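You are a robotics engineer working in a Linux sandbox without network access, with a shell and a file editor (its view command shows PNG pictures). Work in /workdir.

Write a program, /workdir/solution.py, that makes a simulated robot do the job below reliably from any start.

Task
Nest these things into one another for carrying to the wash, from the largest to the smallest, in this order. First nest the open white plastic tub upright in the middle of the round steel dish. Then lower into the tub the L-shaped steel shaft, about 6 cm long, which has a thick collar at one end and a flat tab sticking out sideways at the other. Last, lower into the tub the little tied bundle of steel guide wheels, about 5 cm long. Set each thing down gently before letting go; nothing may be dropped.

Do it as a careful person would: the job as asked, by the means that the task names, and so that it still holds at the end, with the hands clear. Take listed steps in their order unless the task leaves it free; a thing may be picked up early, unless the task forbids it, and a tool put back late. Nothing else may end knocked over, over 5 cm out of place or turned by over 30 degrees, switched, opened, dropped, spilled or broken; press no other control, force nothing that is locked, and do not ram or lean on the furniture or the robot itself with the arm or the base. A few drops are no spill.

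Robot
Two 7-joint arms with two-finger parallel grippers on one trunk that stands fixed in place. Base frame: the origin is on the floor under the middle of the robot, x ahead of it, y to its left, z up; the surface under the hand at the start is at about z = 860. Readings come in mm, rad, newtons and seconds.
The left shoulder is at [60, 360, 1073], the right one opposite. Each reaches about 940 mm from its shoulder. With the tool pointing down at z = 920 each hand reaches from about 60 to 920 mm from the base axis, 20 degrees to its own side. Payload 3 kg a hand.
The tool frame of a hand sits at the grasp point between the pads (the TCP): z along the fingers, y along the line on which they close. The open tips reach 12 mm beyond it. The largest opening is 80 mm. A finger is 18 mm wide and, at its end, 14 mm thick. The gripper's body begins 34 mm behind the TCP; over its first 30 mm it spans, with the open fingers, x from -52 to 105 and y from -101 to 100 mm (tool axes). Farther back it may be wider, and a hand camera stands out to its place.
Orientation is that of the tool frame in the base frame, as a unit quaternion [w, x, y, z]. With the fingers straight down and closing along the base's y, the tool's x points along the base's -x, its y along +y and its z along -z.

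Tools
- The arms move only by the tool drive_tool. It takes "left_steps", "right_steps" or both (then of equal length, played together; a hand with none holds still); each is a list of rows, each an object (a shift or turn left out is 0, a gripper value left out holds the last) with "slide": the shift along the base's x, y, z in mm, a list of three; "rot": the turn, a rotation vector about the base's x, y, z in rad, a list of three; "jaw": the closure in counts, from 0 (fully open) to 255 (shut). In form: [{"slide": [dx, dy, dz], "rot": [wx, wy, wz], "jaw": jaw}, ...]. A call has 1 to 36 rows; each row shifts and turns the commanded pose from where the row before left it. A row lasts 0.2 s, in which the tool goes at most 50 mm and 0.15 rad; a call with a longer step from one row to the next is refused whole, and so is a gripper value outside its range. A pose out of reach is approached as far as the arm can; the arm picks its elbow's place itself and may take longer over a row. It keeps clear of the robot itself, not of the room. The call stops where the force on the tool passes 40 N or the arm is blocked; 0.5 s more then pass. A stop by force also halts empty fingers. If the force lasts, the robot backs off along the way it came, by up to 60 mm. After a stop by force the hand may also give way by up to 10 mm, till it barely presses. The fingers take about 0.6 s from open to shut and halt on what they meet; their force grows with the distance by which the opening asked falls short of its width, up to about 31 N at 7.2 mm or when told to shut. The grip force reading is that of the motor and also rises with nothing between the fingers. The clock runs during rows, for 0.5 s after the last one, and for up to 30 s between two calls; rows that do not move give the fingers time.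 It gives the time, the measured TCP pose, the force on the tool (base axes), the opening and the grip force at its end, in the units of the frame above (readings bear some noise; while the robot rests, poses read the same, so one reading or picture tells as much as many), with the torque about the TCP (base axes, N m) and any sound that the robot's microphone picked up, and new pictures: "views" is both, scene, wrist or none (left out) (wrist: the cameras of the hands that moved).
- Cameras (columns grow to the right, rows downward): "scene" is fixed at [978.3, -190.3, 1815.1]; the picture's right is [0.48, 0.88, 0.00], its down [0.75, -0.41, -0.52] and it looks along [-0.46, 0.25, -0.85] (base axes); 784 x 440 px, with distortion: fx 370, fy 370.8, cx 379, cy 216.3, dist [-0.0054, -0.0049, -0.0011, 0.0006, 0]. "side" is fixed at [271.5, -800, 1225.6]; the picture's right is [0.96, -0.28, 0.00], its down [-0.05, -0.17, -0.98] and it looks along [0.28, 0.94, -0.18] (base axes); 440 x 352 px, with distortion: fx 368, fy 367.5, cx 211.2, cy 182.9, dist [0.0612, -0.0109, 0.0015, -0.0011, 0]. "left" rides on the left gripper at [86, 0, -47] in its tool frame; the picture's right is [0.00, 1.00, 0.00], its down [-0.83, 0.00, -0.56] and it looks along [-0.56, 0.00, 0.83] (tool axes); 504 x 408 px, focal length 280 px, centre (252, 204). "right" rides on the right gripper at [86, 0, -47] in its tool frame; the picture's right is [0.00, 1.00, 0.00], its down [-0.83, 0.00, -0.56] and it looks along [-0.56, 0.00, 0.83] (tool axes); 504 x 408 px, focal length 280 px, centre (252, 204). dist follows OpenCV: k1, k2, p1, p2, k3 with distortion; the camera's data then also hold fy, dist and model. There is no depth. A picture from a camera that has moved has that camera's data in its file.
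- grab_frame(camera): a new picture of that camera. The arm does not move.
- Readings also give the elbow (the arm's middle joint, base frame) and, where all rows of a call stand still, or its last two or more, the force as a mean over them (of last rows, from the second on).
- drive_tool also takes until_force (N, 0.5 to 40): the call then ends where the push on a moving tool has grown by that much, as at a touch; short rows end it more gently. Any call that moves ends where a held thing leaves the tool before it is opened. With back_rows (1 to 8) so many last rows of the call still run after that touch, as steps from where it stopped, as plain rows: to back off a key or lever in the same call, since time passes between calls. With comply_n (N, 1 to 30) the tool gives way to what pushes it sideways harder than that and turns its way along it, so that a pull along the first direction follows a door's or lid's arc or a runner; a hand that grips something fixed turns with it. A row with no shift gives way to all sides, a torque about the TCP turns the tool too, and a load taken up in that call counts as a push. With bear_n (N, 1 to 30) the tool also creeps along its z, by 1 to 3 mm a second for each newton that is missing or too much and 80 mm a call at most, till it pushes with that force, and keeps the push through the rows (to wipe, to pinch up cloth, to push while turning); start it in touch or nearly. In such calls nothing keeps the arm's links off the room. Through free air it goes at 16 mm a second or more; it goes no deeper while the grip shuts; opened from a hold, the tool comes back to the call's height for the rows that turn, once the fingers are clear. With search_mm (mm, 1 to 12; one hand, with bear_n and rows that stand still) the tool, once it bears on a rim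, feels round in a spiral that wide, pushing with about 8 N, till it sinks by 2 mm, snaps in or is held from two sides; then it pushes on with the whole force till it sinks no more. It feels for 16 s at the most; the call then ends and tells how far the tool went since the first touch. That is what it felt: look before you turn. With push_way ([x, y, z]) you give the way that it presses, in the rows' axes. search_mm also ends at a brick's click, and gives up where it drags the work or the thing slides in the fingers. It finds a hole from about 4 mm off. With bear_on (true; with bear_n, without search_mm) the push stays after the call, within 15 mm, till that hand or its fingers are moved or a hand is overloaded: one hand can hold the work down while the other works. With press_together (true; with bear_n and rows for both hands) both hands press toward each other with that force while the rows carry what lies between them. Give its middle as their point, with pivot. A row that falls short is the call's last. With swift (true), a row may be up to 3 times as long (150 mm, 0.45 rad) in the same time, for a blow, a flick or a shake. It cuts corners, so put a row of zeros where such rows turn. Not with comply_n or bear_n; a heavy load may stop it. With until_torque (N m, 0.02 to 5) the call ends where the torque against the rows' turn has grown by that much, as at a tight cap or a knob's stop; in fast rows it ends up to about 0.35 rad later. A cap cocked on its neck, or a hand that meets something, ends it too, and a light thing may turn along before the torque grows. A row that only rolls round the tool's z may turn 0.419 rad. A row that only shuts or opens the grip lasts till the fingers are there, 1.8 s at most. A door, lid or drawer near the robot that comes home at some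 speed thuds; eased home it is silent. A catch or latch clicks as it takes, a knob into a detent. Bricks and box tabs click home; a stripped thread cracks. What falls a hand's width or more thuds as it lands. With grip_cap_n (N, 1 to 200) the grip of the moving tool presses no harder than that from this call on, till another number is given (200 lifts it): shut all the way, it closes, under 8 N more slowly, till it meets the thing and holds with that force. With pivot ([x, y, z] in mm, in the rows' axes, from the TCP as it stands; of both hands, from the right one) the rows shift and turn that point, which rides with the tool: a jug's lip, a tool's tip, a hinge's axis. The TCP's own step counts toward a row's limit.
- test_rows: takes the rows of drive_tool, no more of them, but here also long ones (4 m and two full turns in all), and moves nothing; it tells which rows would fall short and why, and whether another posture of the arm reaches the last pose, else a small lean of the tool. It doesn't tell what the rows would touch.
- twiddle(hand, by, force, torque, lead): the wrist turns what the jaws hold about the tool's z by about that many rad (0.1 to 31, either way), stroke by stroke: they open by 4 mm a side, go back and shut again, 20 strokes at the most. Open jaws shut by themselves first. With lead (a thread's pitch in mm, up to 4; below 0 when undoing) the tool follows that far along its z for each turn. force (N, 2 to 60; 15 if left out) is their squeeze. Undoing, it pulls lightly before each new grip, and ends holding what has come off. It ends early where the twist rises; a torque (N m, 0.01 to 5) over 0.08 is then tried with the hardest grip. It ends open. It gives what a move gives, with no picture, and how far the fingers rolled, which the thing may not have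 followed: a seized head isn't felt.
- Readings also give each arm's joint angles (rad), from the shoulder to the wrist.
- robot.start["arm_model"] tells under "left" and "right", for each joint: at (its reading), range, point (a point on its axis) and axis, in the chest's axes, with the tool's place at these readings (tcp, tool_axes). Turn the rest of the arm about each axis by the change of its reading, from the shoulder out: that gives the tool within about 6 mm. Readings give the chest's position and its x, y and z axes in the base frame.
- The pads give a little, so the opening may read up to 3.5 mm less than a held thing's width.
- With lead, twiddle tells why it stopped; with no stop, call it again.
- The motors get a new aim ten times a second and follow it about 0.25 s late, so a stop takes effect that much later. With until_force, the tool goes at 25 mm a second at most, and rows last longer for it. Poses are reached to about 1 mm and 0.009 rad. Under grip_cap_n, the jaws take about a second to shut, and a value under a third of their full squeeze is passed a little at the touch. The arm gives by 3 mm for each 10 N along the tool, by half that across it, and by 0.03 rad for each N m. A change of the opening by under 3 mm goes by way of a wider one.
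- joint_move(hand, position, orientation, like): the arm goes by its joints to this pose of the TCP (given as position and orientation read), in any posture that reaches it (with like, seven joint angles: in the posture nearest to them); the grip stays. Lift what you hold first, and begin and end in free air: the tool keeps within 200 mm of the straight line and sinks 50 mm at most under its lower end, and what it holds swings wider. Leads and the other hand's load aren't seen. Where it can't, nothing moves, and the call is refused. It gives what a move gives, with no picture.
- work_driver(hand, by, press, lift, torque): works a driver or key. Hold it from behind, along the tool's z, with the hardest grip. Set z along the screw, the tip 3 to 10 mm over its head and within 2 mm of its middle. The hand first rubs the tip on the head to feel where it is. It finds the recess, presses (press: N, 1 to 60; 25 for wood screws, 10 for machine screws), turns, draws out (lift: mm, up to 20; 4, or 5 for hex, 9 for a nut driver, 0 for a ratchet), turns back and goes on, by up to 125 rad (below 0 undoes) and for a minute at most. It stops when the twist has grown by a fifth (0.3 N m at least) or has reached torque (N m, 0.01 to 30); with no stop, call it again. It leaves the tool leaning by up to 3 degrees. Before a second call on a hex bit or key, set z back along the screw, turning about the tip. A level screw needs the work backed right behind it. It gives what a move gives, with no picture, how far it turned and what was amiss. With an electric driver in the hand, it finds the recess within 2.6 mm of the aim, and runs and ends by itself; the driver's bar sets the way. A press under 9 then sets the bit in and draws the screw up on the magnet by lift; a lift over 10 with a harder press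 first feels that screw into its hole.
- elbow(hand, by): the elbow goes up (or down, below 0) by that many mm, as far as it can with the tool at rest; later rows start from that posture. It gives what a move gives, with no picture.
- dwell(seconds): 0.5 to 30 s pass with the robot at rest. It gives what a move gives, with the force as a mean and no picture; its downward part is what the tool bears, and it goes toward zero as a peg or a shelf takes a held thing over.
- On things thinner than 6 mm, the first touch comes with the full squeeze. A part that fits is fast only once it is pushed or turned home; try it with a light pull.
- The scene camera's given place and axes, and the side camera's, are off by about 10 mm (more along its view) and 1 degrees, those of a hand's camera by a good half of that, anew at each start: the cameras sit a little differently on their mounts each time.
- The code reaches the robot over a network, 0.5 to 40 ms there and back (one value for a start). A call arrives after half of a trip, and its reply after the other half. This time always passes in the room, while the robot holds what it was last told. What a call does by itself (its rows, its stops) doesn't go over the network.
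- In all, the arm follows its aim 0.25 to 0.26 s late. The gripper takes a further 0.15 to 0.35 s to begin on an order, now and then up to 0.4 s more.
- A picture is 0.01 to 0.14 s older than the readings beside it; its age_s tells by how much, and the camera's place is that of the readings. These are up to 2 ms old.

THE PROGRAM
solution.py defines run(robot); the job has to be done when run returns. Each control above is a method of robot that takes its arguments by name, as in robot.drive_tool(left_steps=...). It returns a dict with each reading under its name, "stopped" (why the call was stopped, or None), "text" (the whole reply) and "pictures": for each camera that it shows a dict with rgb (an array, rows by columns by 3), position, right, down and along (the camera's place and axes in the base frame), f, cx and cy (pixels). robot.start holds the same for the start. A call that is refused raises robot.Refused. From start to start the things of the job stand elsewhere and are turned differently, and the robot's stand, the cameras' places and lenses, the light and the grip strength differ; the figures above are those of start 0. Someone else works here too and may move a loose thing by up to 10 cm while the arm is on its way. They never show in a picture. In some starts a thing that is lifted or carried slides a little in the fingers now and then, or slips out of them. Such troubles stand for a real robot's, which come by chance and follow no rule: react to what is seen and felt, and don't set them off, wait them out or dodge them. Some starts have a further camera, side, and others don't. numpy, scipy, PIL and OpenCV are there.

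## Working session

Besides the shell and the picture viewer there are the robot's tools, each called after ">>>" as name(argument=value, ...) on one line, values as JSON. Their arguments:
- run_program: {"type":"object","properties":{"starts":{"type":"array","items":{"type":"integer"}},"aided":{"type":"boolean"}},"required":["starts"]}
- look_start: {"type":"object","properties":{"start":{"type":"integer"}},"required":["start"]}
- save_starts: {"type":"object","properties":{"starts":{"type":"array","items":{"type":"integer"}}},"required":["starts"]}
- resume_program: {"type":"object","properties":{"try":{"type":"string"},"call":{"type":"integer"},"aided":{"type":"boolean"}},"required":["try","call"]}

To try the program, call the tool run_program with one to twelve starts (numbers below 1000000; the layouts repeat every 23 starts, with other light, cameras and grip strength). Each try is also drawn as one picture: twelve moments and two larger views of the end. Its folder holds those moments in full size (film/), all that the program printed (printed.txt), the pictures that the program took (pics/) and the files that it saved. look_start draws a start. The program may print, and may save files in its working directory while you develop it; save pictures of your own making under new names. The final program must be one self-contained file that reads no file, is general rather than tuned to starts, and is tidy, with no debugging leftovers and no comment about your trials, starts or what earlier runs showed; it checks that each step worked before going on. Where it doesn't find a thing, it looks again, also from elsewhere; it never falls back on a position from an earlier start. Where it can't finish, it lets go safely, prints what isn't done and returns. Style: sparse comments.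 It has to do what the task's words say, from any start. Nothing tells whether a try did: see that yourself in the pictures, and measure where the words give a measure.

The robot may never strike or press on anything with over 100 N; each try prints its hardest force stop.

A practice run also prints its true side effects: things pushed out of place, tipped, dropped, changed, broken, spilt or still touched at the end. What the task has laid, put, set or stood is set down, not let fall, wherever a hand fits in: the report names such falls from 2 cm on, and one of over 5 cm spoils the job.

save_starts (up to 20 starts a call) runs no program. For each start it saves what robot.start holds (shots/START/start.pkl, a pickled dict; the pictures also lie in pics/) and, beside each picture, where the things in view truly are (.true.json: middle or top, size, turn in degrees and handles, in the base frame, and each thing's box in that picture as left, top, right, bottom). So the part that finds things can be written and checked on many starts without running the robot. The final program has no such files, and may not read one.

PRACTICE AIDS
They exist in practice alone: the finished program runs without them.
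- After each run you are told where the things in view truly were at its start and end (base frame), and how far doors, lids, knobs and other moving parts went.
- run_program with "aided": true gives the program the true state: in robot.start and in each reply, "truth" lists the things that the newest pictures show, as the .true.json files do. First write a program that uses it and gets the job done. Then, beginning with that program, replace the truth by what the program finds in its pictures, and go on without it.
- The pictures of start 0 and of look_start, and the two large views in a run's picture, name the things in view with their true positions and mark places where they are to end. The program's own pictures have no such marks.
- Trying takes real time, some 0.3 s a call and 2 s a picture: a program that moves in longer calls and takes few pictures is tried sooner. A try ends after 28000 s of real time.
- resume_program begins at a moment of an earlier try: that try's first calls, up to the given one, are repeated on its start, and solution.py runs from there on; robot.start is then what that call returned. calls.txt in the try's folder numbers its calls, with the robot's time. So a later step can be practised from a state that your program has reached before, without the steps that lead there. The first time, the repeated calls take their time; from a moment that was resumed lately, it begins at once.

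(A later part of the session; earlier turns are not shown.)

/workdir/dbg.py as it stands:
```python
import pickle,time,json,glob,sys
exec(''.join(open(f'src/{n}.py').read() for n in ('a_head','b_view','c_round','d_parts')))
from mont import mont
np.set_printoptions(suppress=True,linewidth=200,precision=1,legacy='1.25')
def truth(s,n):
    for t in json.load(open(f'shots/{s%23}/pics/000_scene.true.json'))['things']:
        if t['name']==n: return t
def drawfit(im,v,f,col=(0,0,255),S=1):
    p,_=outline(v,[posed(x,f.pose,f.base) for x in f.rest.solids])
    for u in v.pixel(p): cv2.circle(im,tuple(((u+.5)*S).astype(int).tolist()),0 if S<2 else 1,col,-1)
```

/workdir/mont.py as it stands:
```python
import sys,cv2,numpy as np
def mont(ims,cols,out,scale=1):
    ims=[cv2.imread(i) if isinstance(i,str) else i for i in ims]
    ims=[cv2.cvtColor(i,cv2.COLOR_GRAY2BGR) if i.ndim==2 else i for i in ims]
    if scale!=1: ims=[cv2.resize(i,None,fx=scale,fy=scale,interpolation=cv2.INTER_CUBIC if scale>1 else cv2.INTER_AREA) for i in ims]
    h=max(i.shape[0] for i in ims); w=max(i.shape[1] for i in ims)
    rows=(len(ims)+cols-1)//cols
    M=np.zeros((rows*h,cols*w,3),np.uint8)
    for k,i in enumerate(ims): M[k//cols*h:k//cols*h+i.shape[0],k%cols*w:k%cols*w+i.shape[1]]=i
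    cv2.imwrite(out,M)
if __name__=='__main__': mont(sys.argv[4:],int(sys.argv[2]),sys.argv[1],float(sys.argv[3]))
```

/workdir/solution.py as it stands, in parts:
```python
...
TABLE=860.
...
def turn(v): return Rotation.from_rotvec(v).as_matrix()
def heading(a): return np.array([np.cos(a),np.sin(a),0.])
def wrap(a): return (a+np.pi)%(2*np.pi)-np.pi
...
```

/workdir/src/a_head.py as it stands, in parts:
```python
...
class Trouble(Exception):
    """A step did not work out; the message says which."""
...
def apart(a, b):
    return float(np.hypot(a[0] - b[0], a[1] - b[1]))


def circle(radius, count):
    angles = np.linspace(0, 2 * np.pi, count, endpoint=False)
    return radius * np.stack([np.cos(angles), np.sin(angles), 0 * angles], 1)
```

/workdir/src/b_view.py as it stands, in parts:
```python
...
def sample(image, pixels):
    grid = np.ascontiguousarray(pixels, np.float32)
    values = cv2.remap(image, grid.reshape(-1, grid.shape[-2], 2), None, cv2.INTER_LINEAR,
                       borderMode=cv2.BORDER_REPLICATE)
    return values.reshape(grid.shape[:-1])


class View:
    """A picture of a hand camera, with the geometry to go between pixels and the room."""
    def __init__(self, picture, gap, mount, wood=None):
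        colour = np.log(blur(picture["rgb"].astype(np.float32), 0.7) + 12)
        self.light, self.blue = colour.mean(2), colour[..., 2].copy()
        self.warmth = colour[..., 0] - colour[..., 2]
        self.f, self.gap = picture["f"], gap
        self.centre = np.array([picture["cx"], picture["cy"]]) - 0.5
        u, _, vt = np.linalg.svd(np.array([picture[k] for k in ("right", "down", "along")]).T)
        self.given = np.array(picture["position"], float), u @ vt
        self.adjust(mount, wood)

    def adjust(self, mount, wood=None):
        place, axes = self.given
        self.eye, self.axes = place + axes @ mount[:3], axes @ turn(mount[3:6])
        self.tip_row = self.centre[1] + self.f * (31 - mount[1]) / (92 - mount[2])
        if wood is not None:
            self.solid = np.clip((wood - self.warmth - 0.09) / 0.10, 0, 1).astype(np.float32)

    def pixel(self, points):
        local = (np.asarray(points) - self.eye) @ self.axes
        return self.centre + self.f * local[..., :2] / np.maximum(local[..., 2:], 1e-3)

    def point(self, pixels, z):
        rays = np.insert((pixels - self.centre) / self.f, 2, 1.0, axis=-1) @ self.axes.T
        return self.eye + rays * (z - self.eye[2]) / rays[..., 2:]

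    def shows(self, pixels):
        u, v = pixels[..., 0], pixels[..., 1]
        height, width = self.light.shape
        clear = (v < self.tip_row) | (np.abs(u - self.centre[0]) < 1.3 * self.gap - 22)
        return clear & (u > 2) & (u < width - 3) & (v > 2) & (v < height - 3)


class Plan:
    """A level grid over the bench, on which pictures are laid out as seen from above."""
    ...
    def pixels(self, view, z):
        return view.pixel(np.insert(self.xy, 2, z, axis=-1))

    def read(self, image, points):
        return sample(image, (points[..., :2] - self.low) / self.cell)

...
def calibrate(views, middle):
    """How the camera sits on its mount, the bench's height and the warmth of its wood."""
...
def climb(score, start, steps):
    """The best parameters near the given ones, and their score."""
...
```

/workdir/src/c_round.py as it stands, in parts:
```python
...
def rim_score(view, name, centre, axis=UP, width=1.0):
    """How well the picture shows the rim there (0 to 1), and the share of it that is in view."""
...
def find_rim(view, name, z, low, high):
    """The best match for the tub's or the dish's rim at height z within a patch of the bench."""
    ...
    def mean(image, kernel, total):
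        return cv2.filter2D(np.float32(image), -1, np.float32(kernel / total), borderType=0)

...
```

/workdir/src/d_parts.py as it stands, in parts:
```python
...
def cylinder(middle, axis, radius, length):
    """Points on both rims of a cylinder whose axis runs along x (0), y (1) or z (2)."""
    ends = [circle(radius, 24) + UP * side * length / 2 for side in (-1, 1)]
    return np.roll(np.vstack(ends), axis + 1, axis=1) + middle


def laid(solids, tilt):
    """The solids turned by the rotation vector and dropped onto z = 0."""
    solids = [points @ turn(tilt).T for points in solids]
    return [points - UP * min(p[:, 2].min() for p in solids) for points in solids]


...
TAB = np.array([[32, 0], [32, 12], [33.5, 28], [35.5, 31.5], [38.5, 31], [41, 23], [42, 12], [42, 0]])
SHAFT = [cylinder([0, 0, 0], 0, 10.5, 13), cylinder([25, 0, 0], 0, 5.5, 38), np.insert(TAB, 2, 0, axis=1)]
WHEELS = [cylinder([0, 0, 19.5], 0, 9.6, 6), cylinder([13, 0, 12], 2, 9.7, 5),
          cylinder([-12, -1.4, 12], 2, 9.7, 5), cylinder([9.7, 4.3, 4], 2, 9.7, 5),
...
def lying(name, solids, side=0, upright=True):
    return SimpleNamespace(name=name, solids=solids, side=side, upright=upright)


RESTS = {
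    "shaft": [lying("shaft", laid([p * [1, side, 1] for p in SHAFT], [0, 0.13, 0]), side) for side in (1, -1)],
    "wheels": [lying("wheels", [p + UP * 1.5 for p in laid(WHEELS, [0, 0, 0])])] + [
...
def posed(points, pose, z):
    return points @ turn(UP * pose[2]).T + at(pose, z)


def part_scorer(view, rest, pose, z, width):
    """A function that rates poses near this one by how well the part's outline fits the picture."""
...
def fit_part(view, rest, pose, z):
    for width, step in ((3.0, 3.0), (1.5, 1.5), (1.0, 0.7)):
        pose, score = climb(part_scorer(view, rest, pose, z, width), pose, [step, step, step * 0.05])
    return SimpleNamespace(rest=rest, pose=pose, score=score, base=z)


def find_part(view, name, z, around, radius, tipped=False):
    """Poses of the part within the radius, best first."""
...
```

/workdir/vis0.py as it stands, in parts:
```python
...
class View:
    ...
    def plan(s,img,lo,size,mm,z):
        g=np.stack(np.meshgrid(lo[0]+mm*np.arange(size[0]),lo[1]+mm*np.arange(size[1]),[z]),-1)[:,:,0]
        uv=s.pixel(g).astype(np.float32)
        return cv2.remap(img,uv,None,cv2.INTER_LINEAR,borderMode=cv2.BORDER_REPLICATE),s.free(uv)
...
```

View /workdir/v/a.png

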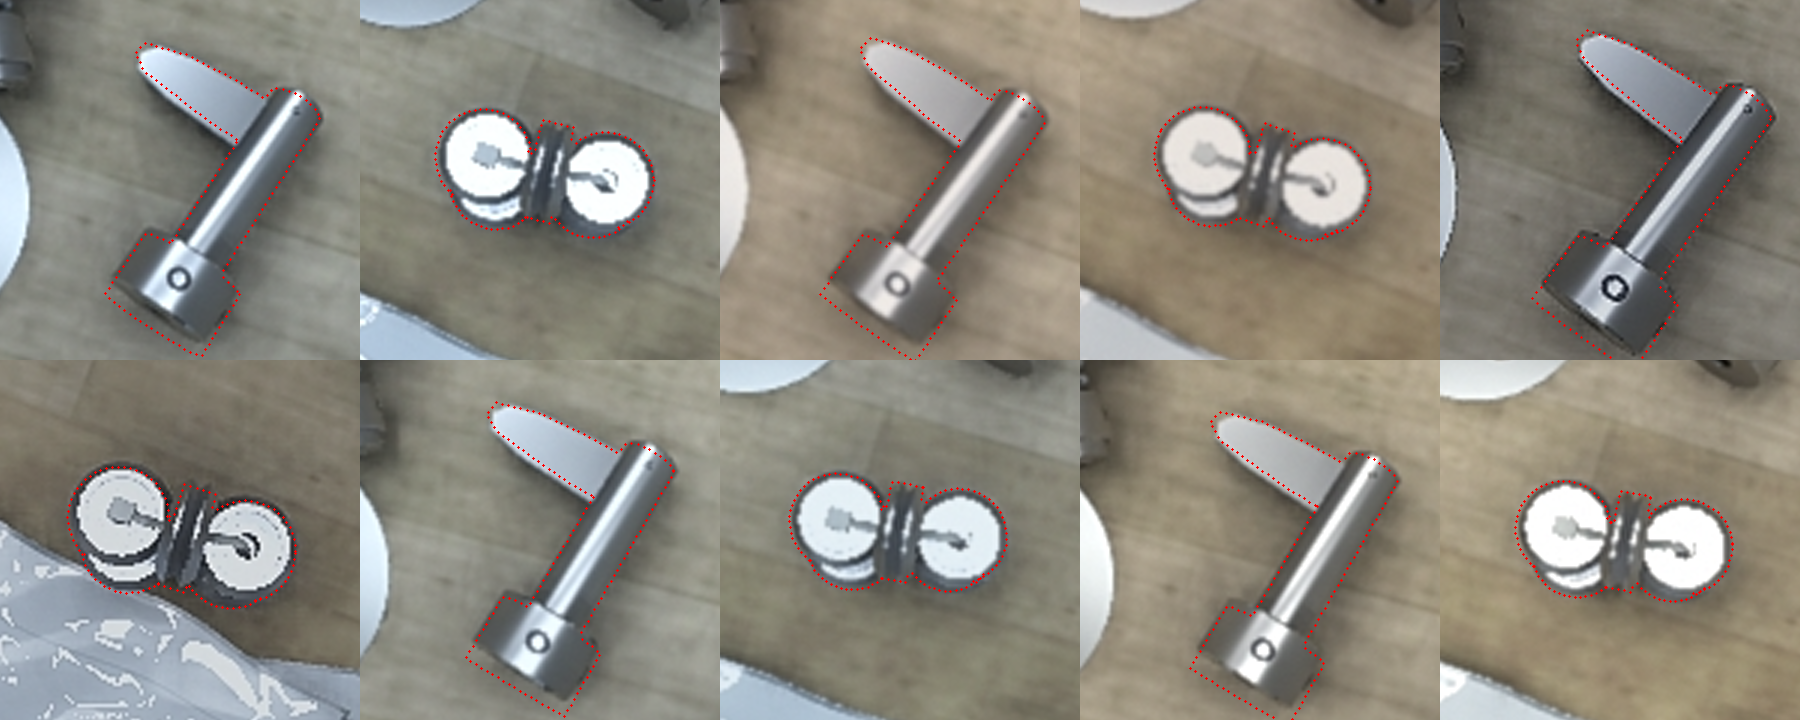

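View /workdir/v/b.png

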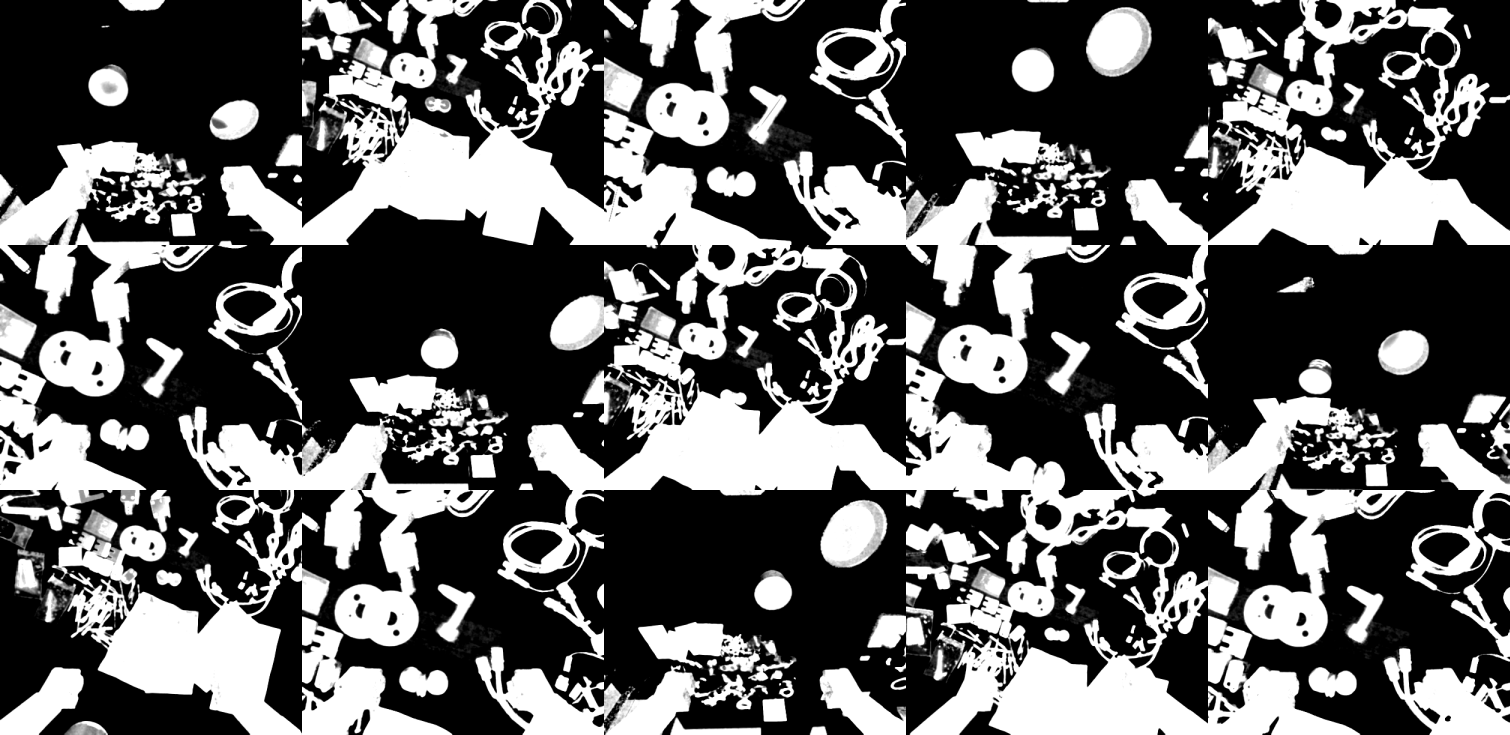

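```bash
cd /workdir; python3 - <<'E'
s=open('src/b_view.py').read()
s=s.replace("""            self.solid = np.clip((wood - self.warmth - 0.09) / 0.10, 0, 1).astype(np.float32)
""","""            glare = (self.blue - np.log(235)) / 0.08
            self.solid = np.clip(np.maximum((wood - self.warmth - 0.09) / 0.10, glare), 0, 1).astype(np.float32)
""")
open('src/b_view.py','w').write(s)
E
cat > t8.py <<'E'
exec(open('dbg.py').read())
D=[]
for s in (1,6,18,19):
    L=pickle.load(open(f'runs/005_start{s}/log.pkl','rb'))
    V=[View(l['pic'],80,np.zeros(6)) for l in L]
    m,z,wood,n=calibrate(V[:5],np.array([560,60.]))
    for v in V: v.adjust(m,wood)
    c=np.array(truth(s,'flag shaft')['centre'])
    for i in (6,7): D.append([V[i],z,np.array([c[0]-19,c[1]-4.7,rad(345)])])
def mk(x):
    cl,cr,rr,end,tilt,roll=x[:6]; T=np.array([[x[6],0],[x[7],18],[x[8],x[9]],[x[10],x[11]],[x[12],x[13]],[x[14],20],[x[15],0]])
    return lying('shaft',laid([cylinder([0,0,0],0,cr,cl),cylinder([end/2,0,0],0,rr,end),np.insert(T,2,0,axis=1)],[roll,tilt,0]),1)
x=np.array([12,10.5,5.5,41.5,.13,0,28.5,30,33,30,35,31.5,38,30,40,40.])
st=np.array([.5,.3,.3,.5,.02,.05]+[.5]*10)
def tot(x,w=1.): r=mk(x); return np.mean([part_scorer(v,r,p,z,w)(p) for v,z,p in D])
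for it in range(4):
    r=mk(x)
    for d in D: d[2]=fit_part(d[0],r,d[2],d[1]).pose
    b=tot(x)
    for rep in range(2):
      for k in range(len(x)):
        for sg in (1,-1):
            while True:
                y=x.copy(); y[k]+=sg*st[k]; t=tot(y)
                if t>b: x,b=y,t
                else: break
    print(round(b,3),[round(a,2) for a in x])
print([ (d[2][:2], round(np.degrees(d[2][2]),1)) for d in D])
E
python3 t8.py
```

```text
0.699 [11.0, 8.7, 5.5, 43.0, 0.15, -0.05, 27.5, 29.0, 31.5, 29.5, 35.0, 31.5, 38.5, 29.5, 40.5, 41.5]
0.706 [11.0, 8.7, 5.5, 43.0, 0.15, -0.05, 28.0, 28.5, 31.5, 29.5, 35.0, 31.5, 38.5, 29.5, 40.5, 41.5]
0.707 [11.0, 8.7, 5.5, 43.0, 0.15, -0.05, 28.0, 28.5, 31.0, 29.5, 35.5, 31.5, 39.0, 29.0, 40.5, 41.5]
0.707 [11.0, 8.7, 5.5, 43.0, 0.15, -0.05, 28.0, 28.5, 31.0, 29.5, 35.5, 31.5, 39.0, 29.0, 40.5, 41.5]
[(array([884.6, -79.6]), 344.7), (array([884.8, -79.4]), 345.2), (array([835. , -79.6]), 345.5), (array([835. , -79.7]), 345.1), (array([835.1, -78.8]), 344.8), (array([835.3, -79.4]), 345.4), (array([ 935.1, -129.2]), 345.4), (array([ 935. , -128.8]), 345.2)]
```

```bash
cd /workdir; python3 - <<'E'
s=open('src/d_parts.py').read()
a=s.index('TAB = '); b=s.index('WHEELS = ')
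s=s[:a]+'''TAB = np.array([[28, 0], [28.5, 18], [31, 29.5], [35.5, 31.5], [39, 29], [40.5, 20], [41.5, 0]])
SHAFT = [cylinder([0, 0, 0], 0, 9.2, 11), cylinder([21.5, 0, 0], 0, 5.5, 43), np.insert(TAB, 2, 0, axis=1)]
'''+s[b:]
s=s.replace("[0, 0.13, 0]","[0, 0.12, 0]")
open('src/d_parts.py','w').write(s)

s=open('src/b_view.py').read()
s=s.replace("self.f, self.gap = picture[\"f\"], gap\n","self.f, self.gap, self.covered = picture[\"f\"], gap, None\n")
s=s.replace("""        return clear & (u > 2)""","""        if self.covered is not None:
            clear &= sample(self.covered, pixels) < 0.5
        return clear & (u > 2)""")
s=s.replace("""    def shows(self, pixels):""","""    def cover(self, points):
        \"\"\"Leave out what lies behind a held thing with these corners.\"\"\"
        self.covered = np.zeros(self.light.shape, np.float32)
        hull = cv2.convexHull(np.int32(np.clip(self.pixel(points), -3000, 3000)))
        cv2.fillConvexPoly(self.covered, hull, 1.0)
        cv2.polylines(self.covered, [hull], True, 1.0, 9)

    def shows(self, pixels):""")
open('src/b_view.py','w').write(s)
E
cat > src/e_arm.py <<'E'
# ---------------------------------------------------------------- the arms

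CAMERA = np.array([86.0, 0.0, -47.0])
TIP, PALM = 12.0, 34.0
TWIST_RANGE = (-0.3, 4.5)


class Slipped(Trouble):
    """The held thing has left the fingers."""


def tool_axes(facing, lean):
    """The tool with its camera side toward `facing` and its fingers leaning along the vector `lean`."""
    return turn([lean[1], -lean[0], 0]) @ turn(UP * facing) @ np.diag([1.0, -1.0, -1.0])


def facing_and_lean(axes):
    lean = at(axes[:2, 2], 0)
    lean *= np.arccos(min(1.0, -axes[2, 2])) / max(np.linalg.norm(lean), 1e-9)
    level = turn([-lean[1], lean[0], 0]) @ axes
    return np.arctan2(level[1, 0], level[0, 0]), lean


class Arm:
    def __init__(self, robot, side):
        self.robot, self.side, self.sign = robot, side, 1 if side == "right" else -1
        self.shoulder = np.array(robot.start["arm_model"][side]["point"][0]) + robot.start["chest position"]
        self.mount, self.table, self.wood = np.zeros(6), TABLE, None
        self.grasped = None
        self.aim = None
        self.read(robot.start)

    def read(self, reply):
        w, x, y, z = reply[self.side + "_orientation"]
        self.pos = np.array(reply[self.side + "_position"], float)
        self.axes = Rotation.from_quat([x, y, z, w]).as_matrix()
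        self.gap = reply[self.side + "_opening"]
        self.joints = reply[self.side + "_joint angles"]
        if self.aim is None or reply["stopped"] or self.astray():
            facing, lean = facing_and_lean(self.axes)
            rough = self.bearing(self.pos) - self.sign * (self.joints[6] + np.pi)
            self.aim = self.pos, rough + wrap(facing - rough), lean

    def astray(self):
        pos, facing, lean = self.aim
        angle = Rotation.from_matrix(tool_axes(facing, lean) @ self.axes.T).magnitude()
        return np.linalg.norm(pos - self.pos) > 7 or angle > 0.05

    def bearing(self, point):
        return np.arctan2(point[1] - self.shoulder[1], point[0] - self.shoulder[0])

    def facing(self, point, twist):
        return self.bearing(point) - self.sign * twist

    def twist(self, point, facing):
        """How far the last joint is turned from the posture with the camera on the far side."""
        return (self.sign * (self.bearing(point) - facing) - TWIST_RANGE[0]) % (2 * np.pi) + TWIST_RANGE[0]

    def slack(self, pos, axes):
        """Millimetres left before the arm is stretched out or folded up at this pose."""
        flange = pos - 207 * axes[:, 2] - self.shoulder
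        along = flange @ axes[:, 2]
        wrist = np.hypot(along, np.sqrt(np.maximum(np.sum(flange ** 2, -1) - along ** 2, 0)) - 88)
        return np.minimum(719 - wrist, wrist - 225)

    def drive(self, rows, **options):
        reply = self.robot.drive_tool(**{self.side + "_steps": rows}, **options)
        self.read(reply)
        if self.grasped is not None and self.gap < 0.45 * self.grasped:
            self.grasped = None
            raise Slipped("the thing slipped out of the fingers")
        return reply["stopped"]

    def glide(self, pos, facing, lean, step, gap=None, **options):
        """Go in a straight line; tells why it stopped short, if it did."""
        start, end = np.hstack(self.aim), np.hstack([pos, facing, lean])
        change = end - start
        count = max(1, int(np.ceil(max(np.linalg.norm(change[:3]) / step, np.linalg.norm(change[3:]) / 0.13))))
        shares = np.ones(count)
        if count > 1 and step > 12:
            shares = np.append(np.append(0.5, shares[1:]), 0.5)
        marks = start + np.outer(np.append(0, np.cumsum(shares)) / count, change)
        for first in range(0, len(marks) - 1, 36):
            part = marks[first:first + 37]
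            rows = [{"slide": (b - a)[:3].tolist(),
                     "rot": Rotation.from_matrix(tool_axes(b[3], b[4:]) @ tool_axes(a[3], a[4:]).T).as_rotvec().tolist()}
                    for a, b in zip(part, part[1:])]
            if gap is not None:
                rows[0]["jaw"] = round(255 * (1 - gap / 80))
            self.aim = part[-1, :3], part[-1, 3], part[-1, 4:]
            stopped = self.drive(rows, **options)
            if stopped:
                return stopped
        return None

    def move(self, pos, facing=None, lean=None, step=45, gap=None):
        lean = self.aim[2] if lean is None else lean
        facing = self.aim[1] if facing is None else self.facing(pos, self.twist(pos, facing))
        stopped = self.glide(pos, facing, lean, step, gap)
        if not stopped and np.linalg.norm(self.pos - pos) < 12:
            return
        raise Trouble(f"the {self.side} hand did not get to its place")

    def shift(self, offset, step=15, gap=None):
        self.move(self.aim[0] + offset, step=step, gap=gap)

    def rise(self, z):
        """Go up to this height, drawing in where the arm would be stretched."""
        if self.pos[2] < z - 5:
            pos = at(self.aim[0], z)
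            for _ in range(20):
                if self.slack(pos, self.axes) > 2 or apart(pos, self.shoulder) < 600:
                    break
                pos -= 3 * heading(self.bearing(pos))
            self.move(pos, step=25)

    def feel_down(self, z, force=2.5, step=2.5):
        """Sink toward this height till something is touched; tells whether it was."""
        return bool(self.glide(at(self.aim[0], z), self.aim[1], self.aim[2], step, until_force=force))

    def settle(self, pos):
        """Take out what the hand still lacks to this place."""
        for _ in range(2):
            if np.linalg.norm(pos - self.pos) > 1.2:
                self.shift(pos - self.pos, step=8)

    def open(self, gap):
        self.grasped = None
        self.drive([{"jaw": round(255 * (1 - gap / 80))}, {}, {}])

    def close(self, narrowest, widest):
        """Shut the fingers; tells whether they hold something of the expected width."""
        self.drive([{"jaw": 255}])
        self.drive([{}])
        if narrowest < self.gap < widest:
            self.grasped = self.gap
        return self.grasped is not None

    def look(self):
        picture = self.robot.grab_frame(camera=self.side)["pictures"][self.side]
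        return View(picture, self.gap, self.mount, self.wood)

    def overlook(self, point, height, gap=80):
        """A picture from straight above the point, or from as near to that as the arm gets."""
        bearing = self.bearing(point)
        tilt = rad(np.interp(apart(point, self.shoulder), [420, 750], [12, 34]))
        lean = heading(bearing) * tilt
        axes = tool_axes(bearing, lean)
        pos = at(point, self.table + height) - axes @ CAMERA
        for _ in range(100):
            if self.slack(pos, axes) > 15:
                break
            pos += heading(bearing) * (-5 if apart(pos, self.shoulder) > 600 else 5)
        self.travel(pos, bearing, lean, gap=None if self.grasped else gap)
        return self.look()

    def travel(self, pos, facing, lean, step=45, gap=None):
        """Go to a pose by a way that passes over everything on the bench."""
        clear = self.table + 130
        if apart(pos, self.pos) > 90:
            self.rise(clear if pos[2] >= clear else min(clear, self.pos[2] + 80))
        self.move(pos, facing, lean, step, gap)

    def calibrate(self):
        """Look at the bench from several sides to learn how the camera sits; gives the pictures."""
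        views, mirror = [], np.array([1, self.sign, 1])
        for pos, twist, tilt in (((310, 60, 420), 4.1, 0), ((480, 0, 270), 3.8, 0), ((560, 40, 240), 2.0, 0),
                                 ((620, 40, 270), 0.1, 0), ((560, 30, 220), 0.0, 25)):
            pos = pos * mirror + UP * TABLE
            self.move(pos, self.facing(pos, twist), heading(self.bearing(pos)) * rad(tilt), gap=80)
            views.append(self.look())
        self.mount, self.table, self.wood, agreeing = calibrate(views, np.array([560, 60]) * mirror[:2])
        if agreeing < 60:
            raise Trouble(f"the {self.side} camera could not be checked against the bench")
        return views

    def park(self):
        self.rise(self.table + 160)
        pos = np.array([380, -self.sign * 600, TABLE + 440])
        self.move(at(self.pos + (self.shoulder - self.pos) * 0.15, TABLE + 400), lean=np.zeros(3))
        self.move(pos, self.facing(pos, np.pi), np.zeros(3))


E
cat > src/f_grasp.py <<'E'
# ---------------------------------------------------------------- grips

# For each part: the jaws' gap on the way in, the widths that count as a hold, and where the TCP goes.
GRIPS = {
    "shaft": SimpleNamespace(gap=35, widths=(16, 24), along=-2.0, tips=4.0, rest=0.0, turn=0.0, pitch=22),
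    "wheels": SimpleNamespace(gap=20, widths=(4, 11), along=0.0, tips=21.0, rest=19.0, turn=np.pi / 2, pitch=0),
}


def hand_points(gap):
    """Points on the parts of the hand that come nearest to the bench, in the tool's axes."""
    fingers = [(x, side * (gap / 2 + y), z) for side in (-1, 1) for x in (-9, 0, 9)
               for y, z in ((1, TIP), (7, TIP), (14, TIP), (20, -12), (26, -22))]
    body = [(x, y, z) for x, z in ((-30, -50), (-20, -PALM), (20, -PALM), (30, -50)) for y in range(-100, 101, 10)]
    fittings = list(product((-52, -40, -30), (-17, 0, 17), [-38])) + list(product((75, 105), (-15, 0, 15), [-PALM]))
    wrist = np.vstack([circle(55, 16) + (0, 0, z) for z in (-100, -150, -200)])
    return np.vstack([fingers, body, fittings, wrist])


class Ground:
    """How high things may stand round a place: what isn't bare wood, and the things that are known."""

    def __init__(self, view, part, blocks):
        self.plan = Plan(part.pose[:2] - 260, part.pose[:2] + 260, 2.0)
        grid = self.plan.pixels(view, part.base + 6)
        solid = np.where(view.shows(grid), sample(view.solid, grid), 1)
        self.height = np.float32(solid > 0.5) * 14
        self.mark([posed(points, part.pose, 0) for points in part.rest.solids], 0, 7)
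        for points, height in blocks:
            self.mark([points], height, 2)

    def mark(self, solids, height, border):
        for points in solids:
            hull = cv2.convexHull(np.int32(np.rint((points[:, :2] - self.plan.low) / self.plan.cell)))
            cv2.fillConvexPoly(self.height, hull, float(height))
            cv2.polylines(self.height, [hull], True, float(height), border)

    def overlap(self, points, base):
        """How deep the deepest of the points would lie in something."""
        return float(np.max(self.plan.read(self.height, points) + base - points[:, 2]))


def grip_pose(part, style):
    """The tool's pose for a grip, given as (half turns, skew, pitch, roll)."""
    grip, (half_turns, skew, pitch, roll) = GRIPS[part.rest.name], style
    facing = part.pose[2] + grip.turn + half_turns * np.pi + rad(skew)
    lean = heading(facing) * rad(pitch) + heading(facing + np.pi / 2) * rad(roll)
    axes = tool_axes(facing, lean)
    corners = np.array(list(product((-9, 9), (-grip.gap / 2 - 7, grip.gap / 2 + 7), [TIP]))) @ axes.T
    pos = posed(np.array([grip.along, 0, grip.tips - corners[:, 2].min()]), part.pose, part.base)
    pos -= at(axes[:, 2], 0) * 8
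    return pos, facing, lean


def choose_grip(arm, part, ground, direct):
    """The best grip that the arm can reach; a direct one also suits lowering the part into the tub."""
    grip, best = GRIPS[part.rest.name], None
    hand = hand_points(grip.gap)
    for style in product((0, 1), (0, -6, 6, -12, 12), range(-44, 45, 2), (0, -4, 4, -8, 8, -12, 12)):
        half_turns, skew, pitch, roll = style
        droop = pitch if part.rest.name == "wheels" or half_turns == 0 else -pitch
        if direct and not grip.pitch - 20 * (grip.pitch == 0) - 2 <= droop <= grip.pitch + 20:
            continue
        cost = 0.3 * abs(droop - grip.pitch) * direct + 0.15 * abs(pitch) + 0.35 * abs(skew) + 0.8 * abs(roll)
        if best is not None and cost > best[0]:
            continue
        pos, facing, lean = grip_pose(part, style)
        axes, twist = tool_axes(facing, lean), arm.twist(pos, facing)
        slack = arm.slack(pos, axes)
        if slack < 1.5 or twist > TWIST_RANGE[1]:
            continue
        overlap = ground.overlap(pos + hand @ axes.T, part.base)
        cost += 0.5 * max(0, 8 - slack) + 1.5 * max(0, overlap + 2) + 0.3 * twist
        if best is None or cost < best[0]:
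            best = cost, style, overlap
    return best and SimpleNamespace(style=best[1], overlap=best[2], direct=direct)


def plan_lowering(arm, tub, held, gap, taken):
    """The tool's pose over the tub that leaves most room round the fingers and the held part."""
    offsets = np.stack(np.meshgrid(np.arange(-26, 27, 2.0), np.arange(-12, 13, 1.5), [0]), -1).reshape(-1, 1, 3)
    knuckles = np.array(list(product((-10.5, 10.5), (-gap / 2 - 26, gap / 2 + 26), [-24])))
    body = np.vstack(held.solids)[::3]
    best = None
    for twist, tilt in product(np.arange(-0.1, 4.2, 0.2), (0, 2, 4, 6)):
        facing, lean = arm.facing(tub, twist), heading(arm.bearing(tub)) * rad(tilt)
        axes = tool_axes(facing, lean)
        shifts = offsets @ turn(UP * facing).T
        points = shifts + body @ axes.T
        room = np.minimum(48 - np.linalg.norm((shifts + knuckles @ axes.T)[..., :2], axis=-1).max(1),
                          42 - np.linalg.norm(points[..., :2], axis=-1).max(1))
        merit = np.minimum(room, 5) + 0.05 * room - 0.5 * tilt - 0.2 * twist
        if taken is not None:
            merit += 0.4 * np.minimum(taken(tub + points).min(1), 5) - 2 * np.maximum(2 - room, 0)
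        places = at(tub, tub[2] + 25) + shifts[:, 0]
        slack = arm.slack(places, axes)
        merit -= 0.2 * np.maximum(12 - slack, 0) + 100 * (slack < 2)
        index = int(np.argmax(merit))
        if best is None or merit[index] > best[0]:
            best = merit[index], shifts[index, 0], facing, lean
    return best[1:] if best[0] > -20 else None


E
cat > src/g_job.py <<'E'
# ---------------------------------------------------------------- the job

ZONE = (200, -380), (720, 520)


class Job:
    def __init__(self, robot):
        self.arms = {side: Arm(robot, side) for side in ("right", "left")}
        self.arm = self.arms["right"]
        self.rims, self.parts, self.done = {}, {}, []
        self.survey = None

    def rim_height(self, name):
        if name == "dish":
            return self.arm.table + DISH_HEIGHT
        return self.arm.table + TUB_HEIGHT + DISH_FLOOR * ("tub" in self.done)

    def see_rim(self, view, name, around, radius):
        fits = find_rim(view, name, self.rim_height(name), around[:2] - radius, around[:2] + radius)
        if fits and fits[0].score > (0.55 if name == "tub" else 0.35) and fits[0].seen > 0.3:
            self.rims[name] = fits[0].centre
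            return fits[0].centre
        return None

    def locate_rim(self, name):
        """Look for the tub or the dish from above: where it was seen last, then all over the bench."""
        places = [self.rims[name]] if name in self.rims else []
        for place in places + [np.array(p, float) for p in product((360, 560), (-150, 100, 330))]:
            centre = self.see_rim(self.arm.overlook(place, 330), name, place, 190)
            if centre is not None:
                return centre
        raise Trouble(f"the {name} was not found")

    def begin(self):
        self.arms["left"].park()
        self.survey = self.arm.calibrate()[0]
        for name in ("dish", "tub"):
            fits = find_rim(self.survey, name, self.rim_height(name), *ZONE)
            fits = [f for f in fits if all(apart(f.centre, c) > 60 for c in self.rims.values())]
            if fits:
                self.rims[name] = fits[0].centre

    # ------------------------------------------------------------ the tub

    def wall_grip(self, rim, twist):
        """The pose that pinches the wall of a tub with this rim, leaning as the wall does."""
        facing = self.arm.facing(rim, twist)
        inward = heading(facing + self.arm.sign * np.pi / 2)
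        return rim - inward * 47.5 - UP * 9, facing, inward * rad(5)

    def wall_twist(self, rim):
        def merit(twist):
            pos, facing, lean = self.wall_grip(rim, twist)
            slack = min(self.arm.slack(pos + UP * z, tool_axes(facing, lean)) for z in (0, 80))
            return min(slack, 60) - 10 * abs(twist - np.pi / 2)
        return max(np.arange(0.1, 4.3, 0.1), key=merit)

    def pick_tub(self):
        arm, rim = self.arm, self.rims["tub"]
        twist = self.wall_twist(rim)
        for height in (85, 45, 45, 45):
            pos, facing, lean = self.wall_grip(rim, twist)
            arm.travel(pos + UP * height, facing, lean, gap=28)
            before, rim = rim, self.see_rim(arm.look(), "tub", rim, 130)
            if rim is None:
                self.rims.pop("tub")
                raise Trouble("the tub is no longer in sight")
            if height < 50 and apart(before, rim) < 6:
                break
        pos = self.wall_grip(rim, twist)[0]
        arm.settle(pos + UP * 30 - at(lean, 0) * 15)
        if arm.feel_down(pos[2], force=4, step=5):
            raise Trouble("the fingers met something over the tub")
        if not arm.close(1.5, 9):
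            raise Trouble("the fingers missed the tub's wall")
        return SimpleNamespace(rim=(rim - arm.pos) @ arm.axes, axis=UP @ arm.axes)

    def see_held_tub(self, view, held):
        """Bring the tub's pose in the hand up to date, and mask it out of the view."""
        arm = self.arm

        def pose(values):
            return arm.pos + arm.axes @ (held.rim + values[:3]), arm.axes @ turn([*values[3:], 0]) @ held.axis

        values = np.zeros(5)
        for width in (8.0, 3.0, 1.2):
            values, score = climb(lambda v: rim_score(view, "tub", *pose(v), width)[0], values,
                                  width * np.array([0.5, 0.5, 0.5, 0.01, 0.01]))
        note("held tub", values, score)
        rim, axis = pose(values if score > 0.5 else np.zeros(5))
        held.rim, held.axis = (rim - arm.pos) @ arm.axes, axis @ arm.axes
        ring = circle(1.0, 24) @ turn(np.cross(UP, axis)).T
        view.cover(np.vstack([rim + ring * TUB_RADIUS, rim - axis * TUB_HEIGHT + ring * 45]))

    def tub_over(self, dish, held, height):
        """The pose that holds the tub upright with its foot this high over the dish's rim."""
        rim = dish + UP * (TUB_HEIGHT + height)
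        _, facing, lean = self.wall_grip(rim, self.wall_twist(rim))
        axes = tool_axes(facing, lean)
        axes = turn(np.cross(axes @ held.axis, UP)) @ axes
        return rim - axes @ held.rim, *facing_and_lean(axes)

    def nest_tub(self):
        arm = self.arm
        dish = self.locate_rim("dish")
        if "tub" not in self.rims:
            self.locate_rim("tub")
        held = self.pick_tub()
        arm.rise(arm.pos[2] + DISH_HEIGHT + 18)
        for _ in range(5):
            pos, facing, lean = self.tub_over(dish, held, 15)
            arm.move(pos, facing, lean, step=30)
            view = arm.look()
            self.see_held_tub(view, held)
            dish = self.see_rim(view, "dish", dish, 130)
            if dish is None:
                dish = self.locate_rim("dish")
                continue
            wanted = self.tub_over(dish, held, 15)
            if np.linalg.norm(wanted[0] - pos) < 6 and np.linalg.norm(wanted[2] - lean) < 0.04:
                break
        arm.move(*self.tub_over(dish, held, -15), step=10)
        floor = self.tub_over(dish, held, DISH_FLOOR - DISH_HEIGHT)[0]
        arm.settle(floor + UP * 10)
        touched = arm.feel_down(floor[2] - 7, force=2, step=2)
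        note("tub down", touched, arm.pos - floor)
        if not touched:
            raise Trouble("the tub did not meet the dish's floor")
        arm.open(24)
        arm.shift(-arm.axes[:, 2] * 45)
        self.done.append("tub")
        view = arm.overlook(dish, 260)
        tub, dish = self.see_rim(view, "tub", dish, 60), self.see_rim(view, "dish", dish, 60)
        note("nested", tub, dish)

    # ------------------------------------------------------------ the parts

    def see_part(self, view, name, around, radius, least=0.5):
        fits = find_part(view, name, self.arm.table, around, radius)
        note("see", name, [(f.pose.round(2), round(f.score, 2)) for f in fits[:1]],
             [round(f.score, 2) for f in fits if apart(f.pose, fits[0].pose) > 15][:1])
        if fits and fits[0].score > least:
            self.parts[name] = fits[0]
            return fits[0]
        return None

    def locate_part(self, name):
        places = [self.parts[name].pose] if name in self.parts else []
        for place in places + [np.array(p, float) for p in product((830, 620, 420), (-110, 120))]:
            view = self.arm.overlook(place, 260)
            part = self.see_part(view, name, view.eye, 190)
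            if part is not None:
                return part, view
        raise Trouble(f"the {name} was not found")

    def blocks(self, name):
        """Outlines and heights of the known things that stand in the hand's way."""
        found = [(self.rims["dish"] + circle(DISH_RADIUS, 16), DISH_HEIGHT),
                 (self.rims["tub"] + circle(TUB_RADIUS, 16), DISH_FLOOR + TUB_HEIGHT)]
        for other, part in self.parts.items():
            if other != name and other not in self.done:
                found += [(posed(points, part.pose, 0), points[:, 2].max()) for points in part.rest.solids]
        return found

    def pick_part(self, part, choice):
        arm, name = self.arm, part.rest.name
        grip = GRIPS[name]
        for _ in range(4):
            pos, facing, lean = grip_pose(part, choice.style)
            over = pos + UP * 45
            while arm.slack(over, tool_axes(facing, lean)) < 2:
                over -= heading(arm.bearing(over)) * 2
            arm.travel(over, facing, lean, gap=grip.gap)
            before, part = part, self.see_part(arm.look(), name, part.pose, 25, 0.4)
            if part is None:
                raise Trouble(f"the {name} is no longer in its place")
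            if apart(before.pose, part.pose) < 6:
                break
        part.pose[2] = before.pose[2] + wrap(2 * (part.pose[2] - before.pose[2])) / 2
        pos, facing, lean = grip_pose(part, choice.style)
        arm.move(pos + UP * 16, facing, lean, step=15)
        arm.settle(pos + UP * 14)
        back = grip.tips - grip.rest
        touched = arm.feel_down(pos[2] - back - 7, force=2, step=2)
        note("pick", name, choice.style, choice.overlap, touched, arm.pos - pos)
        arm.look()
        if arm.pos[2] > pos[2] + 6:
            raise Trouble(f"the fingers met something over the {name}")
        sunk = arm.pos[2] + back - pos[2]
        arm.settle(pos + UP * sunk)
        if not arm.close(*grip.widths):
            raise Trouble(f"the fingers missed the {name}")
        note("closed", arm.gap, arm.pos - pos)
        arm.look()
        squared = part.pose + [0, 0, rad(choice.style[1])]
        solids = [(posed(points, squared, part.base + sunk) - arm.pos) @ arm.axes for points in part.rest.solids]
        arm.rise(arm.pos[2] + 55)
        arm.look()
        return SimpleNamespace(name=name, solids=solids)

    def lower_part(self, held):
        arm = self.arm
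        tub = self.rims["tub"]
        gap = arm.gap + 6
        taken = None
        if "shaft" in self.done:
            def taken(points):
                return np.linalg.norm(points[..., None, :2] - self.inside[:, :2], axis=-1).min(-1)
        offset, facing, lean = plan_lowering(arm, tub, held, gap, taken)
        depth = -(np.vstack(held.solids) @ tool_axes(facing, lean).T)[:, 2].min()
        over = tub + offset + UP * (depth + 18)
        toward = at(arm.pos - over, 0) / apart(arm.pos, over)
        arm.move(over + toward * min(140, apart(arm.pos, over) / 2), facing, lean, step=30)
        for _ in range(4):
            arm.move(tub + offset + UP * (depth + 18), facing, lean, step=30)
            view = arm.look()
            view.cover(arm.pos + np.vstack(held.solids) @ arm.axes.T)
            before, tub = tub, self.see_rim(view, "tub", tub, 130)
            if tub is None:
                tub = self.locate_rim("tub")
            elif apart(before, tub) < 6:
                break
        lowest = tub + offset - UP * PALM
        floor = tub + offset + UP * (depth + TUB_FLOOR - TUB_HEIGHT)
        arm.settle(at(floor, tub[2] + depth + 5))
        arm.feel_down(max(floor[2], lowest[2]) + 12, force=4, step=5)
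        touched = arm.feel_down(lowest[2] - 4, force=2, step=1.5)
        note("lower", held.name, offset, facing, lean, depth, touched, arm.pos - floor, arm.pos - lowest)
        arm.look()
        self.inside = (arm.pos + np.vstack(held.solids) @ arm.axes.T)[::2]
        self.inside = np.vstack([self.inside, (self.inside[24:36] + self.inside[36:48]) / 2])
        arm.open(gap)
        arm.look()
        arm.shift(UP * 65)
        self.done.append(held.name)
        arm.overlook(tub, 220)

    def nest_part(self, name):
        part, view = self.locate_part(name)
        if name == "shaft":
            self.see_part(view, "wheels", view.eye, 190)
        choice = choose_grip(self.arm, part, Ground(view, part, self.blocks(name)), True)
        note("choice", choice)
        if choice is None or choice.overlap > 3:
            raise Trouble("no grip")
        self.lower_part(self.pick_part(part, choice))

    def work(self):
        self.begin()
        self.nest_tub()
        self.nest_part("shaft")
        self.nest_part("wheels")


def run(robot):
    job = Job(robot)
    try:
        job.work()
    except Trouble as trouble:
        print("Not done:", trouble)
E
cat > src/z_debug.py <<'E'

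import pickle, traceback, sys
LOG=[]; NOTES=open('notes.txt','w')
np.set_printoptions(suppress=True,linewidth=200,precision=2,legacy='1.25')
def note(*a): print('#',*a,file=NOTES,flush=True)
KEEP={'screw tub':'tub','steel parts dish':'dish','flag shaft':'shaft','tied guide wheels':'wheels'}
class Spy:
    def __init__(s,robot): s.r=robot; s.start=robot.start; s.Refused=robot.Refused; s.n=0; s.last={}; s.seen={}
    def __getattr__(s,name):
        f=getattr(s.r,name)
        def call(**k):
            r=f(**k); s.n+=1
            fr=sys._getframe(1); names=[]
            while fr and fr.f_code.co_name!='run': names.append(fr.f_code.co_name); fr=fr.f_back
            where='<'.join(n for n in names if n not in('drive','glide','work'))
            if name=='grab_frame':
                T={KEEP[t['name']]:t for t in r.get('truth',[]) if t['name'] in KEEP}
                c=k['camera']
                LOG.append(dict(tag=where,n=s.n,pic=r['pictures'][c],cam=c,truth=T,r=s.last.get(c)))
                ch=[]
                for n,t in T.items():
                    v=(t['centre'],t['yaw'],t['tilt'])
                    if s.seen.get(n)!=v: ch.append((n,*v)); s.seen[n]=v
                print(s.n,'PIC',len(LOG)-1,where,ch,file=NOTES,flush=True)
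            else:
                h='left' if 'left_steps' in k or k.get('hand')=='left' else 'right'
                if h+'_position' in r:
                    s.last[h]={a:b for a,b in r.items() if a not in('pictures','text','truth')}
                    extra=[l for l in r['text'].split('\n') if 'sound' in l or 'heard' in l or 'short' in l]
                    print(s.n,h[0],where,r['time_s'],r[h+'_position'],r[h+'_opening'],r[h+'_force'],np.round(r[h+'_joint angles'],1),(r['stopped'] or '')[:110],extra or '',file=NOTES,flush=True)
            return r
        return call
_run=run
def run(robot):
    try: _run(Spy(robot))
    except Exception: print(traceback.format_exc()[-700:])
    pickle.dump(LOG,open('log.pkl','wb'))
E
cat > build.sh <<'E'
cd /workdir; cat src/[a-g]_*.py > solution.py; [ "$1" = final ] || cat src/z_debug.py >> solution.py; python3 -m py_compile solution.py
E
sh build.sh
```

```text
(no output)
```

>>> run_program(starts=[0,2], aided=true)

```text
start 0: the program ran to its end; ended at 68 s after 48 calls; force stops 0; side effects: none; picture: runs/007_start0/film.png
truly, at the start (base frame, mm): screw tub middle [425.0, -8.0, 894.0], turned 23.0 degrees; steel parts dish middle [347.0, 283.0, 881.0], turned -86.0 degrees; flag shaft middle [904.0, -74.0, 869.0], turned -9.0 degrees; tied guide wheels middle [835.0, -70.0, 875.0], turned 97.0 degrees; lifting lever middle [629.0, 521.0, 1044.0], turned to 0.0 degrees (shut 0.0, open 30.0); bagged timing belt middle [677.0, -259.0, 865.0], turned 6.0 degrees; bagged timing belt middle [670.0, -130.0, 865.0], turned 16.0 degrees; bagged timing belt middle [709.0, -177.0, 863.0], turned -22.0 degrees; bagged timing belt top middle [731.0, -260.0, 863.0], turned to 0.0 degrees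 (shut 0.0, open 70.0); bagged timing belt middle [666.0, -58.0, 867.0], turned -11.0 degrees; bagged timing belt top middle [717.0, -116.0, 863.0], turned to 0.0 degrees (shut 0.0, open 70.0); bagged timing belt top middle [753.0, -199.0, 862.0], turned to 0.0 degrees (shut 0.0, open 70.0); bagged guide strips middle [756.0, 169.0, 864.0], turned 14.0 degrees; bagged adjusting bolt middle [723.0, 112.0, 865.0], turned -7.0 degrees; bagged timing belt top middle [718.0, -65.0, 866.0], turned to 0.0 degrees (shut 0.0, open 70.0); bagged guide strips top middle [795.0, 181.0, 862.0], turned to 0.0 degrees (shut 0.0, open 70.0)
truly, at the end (base frame, mm): screw tub middle [348.0, 281.0, 908.0], turned 53.0 degrees; steel parts dish middle [347.0, 283.0, 881.0], turned -86.0 degrees; flag shaft middle [923.0, -83.0, 869.0], turned -37.0 degrees; tied guide wheels middle [835.0, -70.0, 875.0], turned 97.0 degrees; black harness plug middle [860.0, -121.0, 864.0], turned -149.0 degrees; black harness plug middle [873.0, -132.0, 864.0], turned -162.0 degrees; stop unit plunger middle [917.0, -32.0, 871.0], slid to -0.0 (shut 0.0, open 5.0); index disc middle [883.0, -20.0, 861.0], turned -130.0 degrees; sleeved harness tail middle [844.0, -132.0, 864.0]; sleeved harness tail middle [851.0, -139.0, 864.0]; harness end sleeve middle [837.0, -143.0, 863.0], turned -132.0 degrees; index disc middle [882.0, 9.0, 860.0], turned 118.0 degrees; slot sensor middle [955.0, -128.0, 863.0], turned -109.0 degrees; grey harness plug middle [838.0, -170.0, 866.0], turned 66.0 degrees; stop unit middle [964.0, -21.0, 875.0], turned -6.0 degrees; step block middle [817.0, -3.0, 866.0], turned -25.0 degrees
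truly, parts that move: lifting lever turns from 0 (shut) to 30 (open) degrees: 0 at the start, 0 to 0 on the way, 0 at the end; bagged timing belt top turns from 0 (shut) to 70 (open) degrees: 0 at the start, 0 to 0 on the way, 0 at the end; bagged timing belt top turns from 0 (shut) to 70 (open) degrees: 0 at the start, 0 to 0 on the way, 0 at the end; bagged timing belt top turns from 0 (shut) to 70 (open) degrees: 0 at the start, 0 to 0 on the way, 0 at the end; bagged timing belt top turns from 0 (shut) to 70 (open) degrees: 0 at the start, 0 to 0 on the way, 0 at the end; bagged guide strips top turns from 0 (shut) to 70 (open) degrees: 0 at the start, 0 to 0 on the way, 0 at the end; bagged timing belt top turns from 0 (shut) to 70 (open) degrees: -0 at the start, -0 to -0 on the way, -0 at the end; bagged timing belt top turns from 0 (shut) to 70 (open) degrees: -0 at the start, -0 to -0 on the way, -0 at the end
Not done: the fingers missed the shaft

start 2: the program ran to its end; ended at 180 s after 107 calls; force stops 0; side effects: none; picture: runs/007_start2/film.png
truly, at the start (base frame, mm): screw tub middle [379.0, -155.0, 894.0], turned 173.0 degrees; steel parts dish middle [479.0, 142.0, 881.0], turned -50.0 degrees; flag shaft middle [904.0, -174.0, 869.0], turned -9.0 degrees; tied guide wheels middle [835.0, -170.0, 875.0], turned 97.0 degrees; bagged adjusting bolt middle [723.0, 12.0, 865.0], turned -7.0 degrees; long adjusting screw middle [708.0, -56.0, 866.0], turned -33.0 degrees; short adjusting bolt middle [708.0, -64.0, 864.0], turned -25.0 degrees; round spring post middle [728.0, -34.0, 862.0], turned -174.0 degrees; bagged guide strips middle [756.0, 69.0, 864.0], turned 14.0 degrees; long adjusting screw middle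 [728.0, -40.0, 863.0], turned -173.0 degrees; round spring post middle [742.0, -21.0, 862.0], turned 171.0 degrees; short adjusting bolt middle [690.0, -90.0, 863.0], turned -112.0 degrees; bagged timing belt middle [677.0, -358.0, 865.0], turned 6.0 degrees; bagged adjusting bolt top middle [761.0, 9.0, 863.0], turned to 0.3 degrees (shut 0.0, open 70.0); hex spring post middle [750.0, -28.0, 863.0], turned -9.0 degrees; socket screw middle [702.0, -90.0, 865.0], turned 71.0 degrees
truly, at the end (base frame, mm): screw tub middle [479.0, 137.0, 908.0], turned -89.0 degrees; steel parts dish middle [479.0, 142.0, 881.0], turned -50.0 degrees; flag shaft middle [487.0, 147.0, 891.0], turned 81.0 degrees; tied guide wheels middle [484.0, 154.0, 899.0], turned 177.0 degrees; bagged adjusting bolt middle [723.0, 12.0, 865.0], turned -7.0 degrees; long adjusting screw middle [708.0, -56.0, 866.0], turned -33.0 degrees; short adjusting bolt middle [708.0, -64.0, 864.0], turned -25.0 degrees; short adjusting bolt middle [690.0, -90.0, 863.0], turned -112.0 degrees; round spring post middle [728.0, -34.0, 862.0], turned -174.0 degrees; hex spring post middle [696.0, -96.0, 863.0], turned -109.0 degrees; bagged guide strips middle [756.0, 69.0, 864.0], turned 14.0 degrees; socket screw middle [702.0, -90.0, 865.0], turned 71.0 degrees; long adjusting screw middle [728.0, -40.0, 863.0], turned -173.0 degrees; round spring post middle [742.0, -21.0, 862.0], turned 171.0 degrees; short adjusting bolt middle [713.0, -85.0, 864.0], turned 114.0 degrees; bagged adjusting bolt top middle [761.0, 9.0, 863.0], turned to 0.3 degrees (shut 0.0, open 70.0)
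truly, parts that move: bagged adjusting bolt top turns from 0 (shut) to 70 (open) degrees: 0.3 at the start, 0.3 to 0.3 on the way, 0.3 at the end; lifting lever turns from 0 (shut) to 30 (open) degrees: 0 at the start, 0 to 0 on the way, 0 at the end; bagged timing belt top turns from 0 (shut) to 70 (open) degrees: 0 at the start, 0 to 0 on the way, 0 at the end; bagged timing belt top turns from 0 (shut) to 70 (open) degrees: 0 at the start, 0 to 0 on the way, 0 at the end; bagged timing belt top turns from 0 (shut) to 70 (open) degrees: -0 at the start, -0 to -0 on the way, -0 at the end; gauge spindle slides from 0 (shut) to 30 (open) mm: -0 at the start, -0 to -0 on the way, -0 at the end; gauge zero key slides from 0 (shut) to 2 (open) mm: -0 at the start, -0 to -0 on the way, -0 at the end; bagged timing belt top turns from 0 (shut) to 70 (open) degrees: 0 at the start, 0 to 0 on the way, 0 at the end
```

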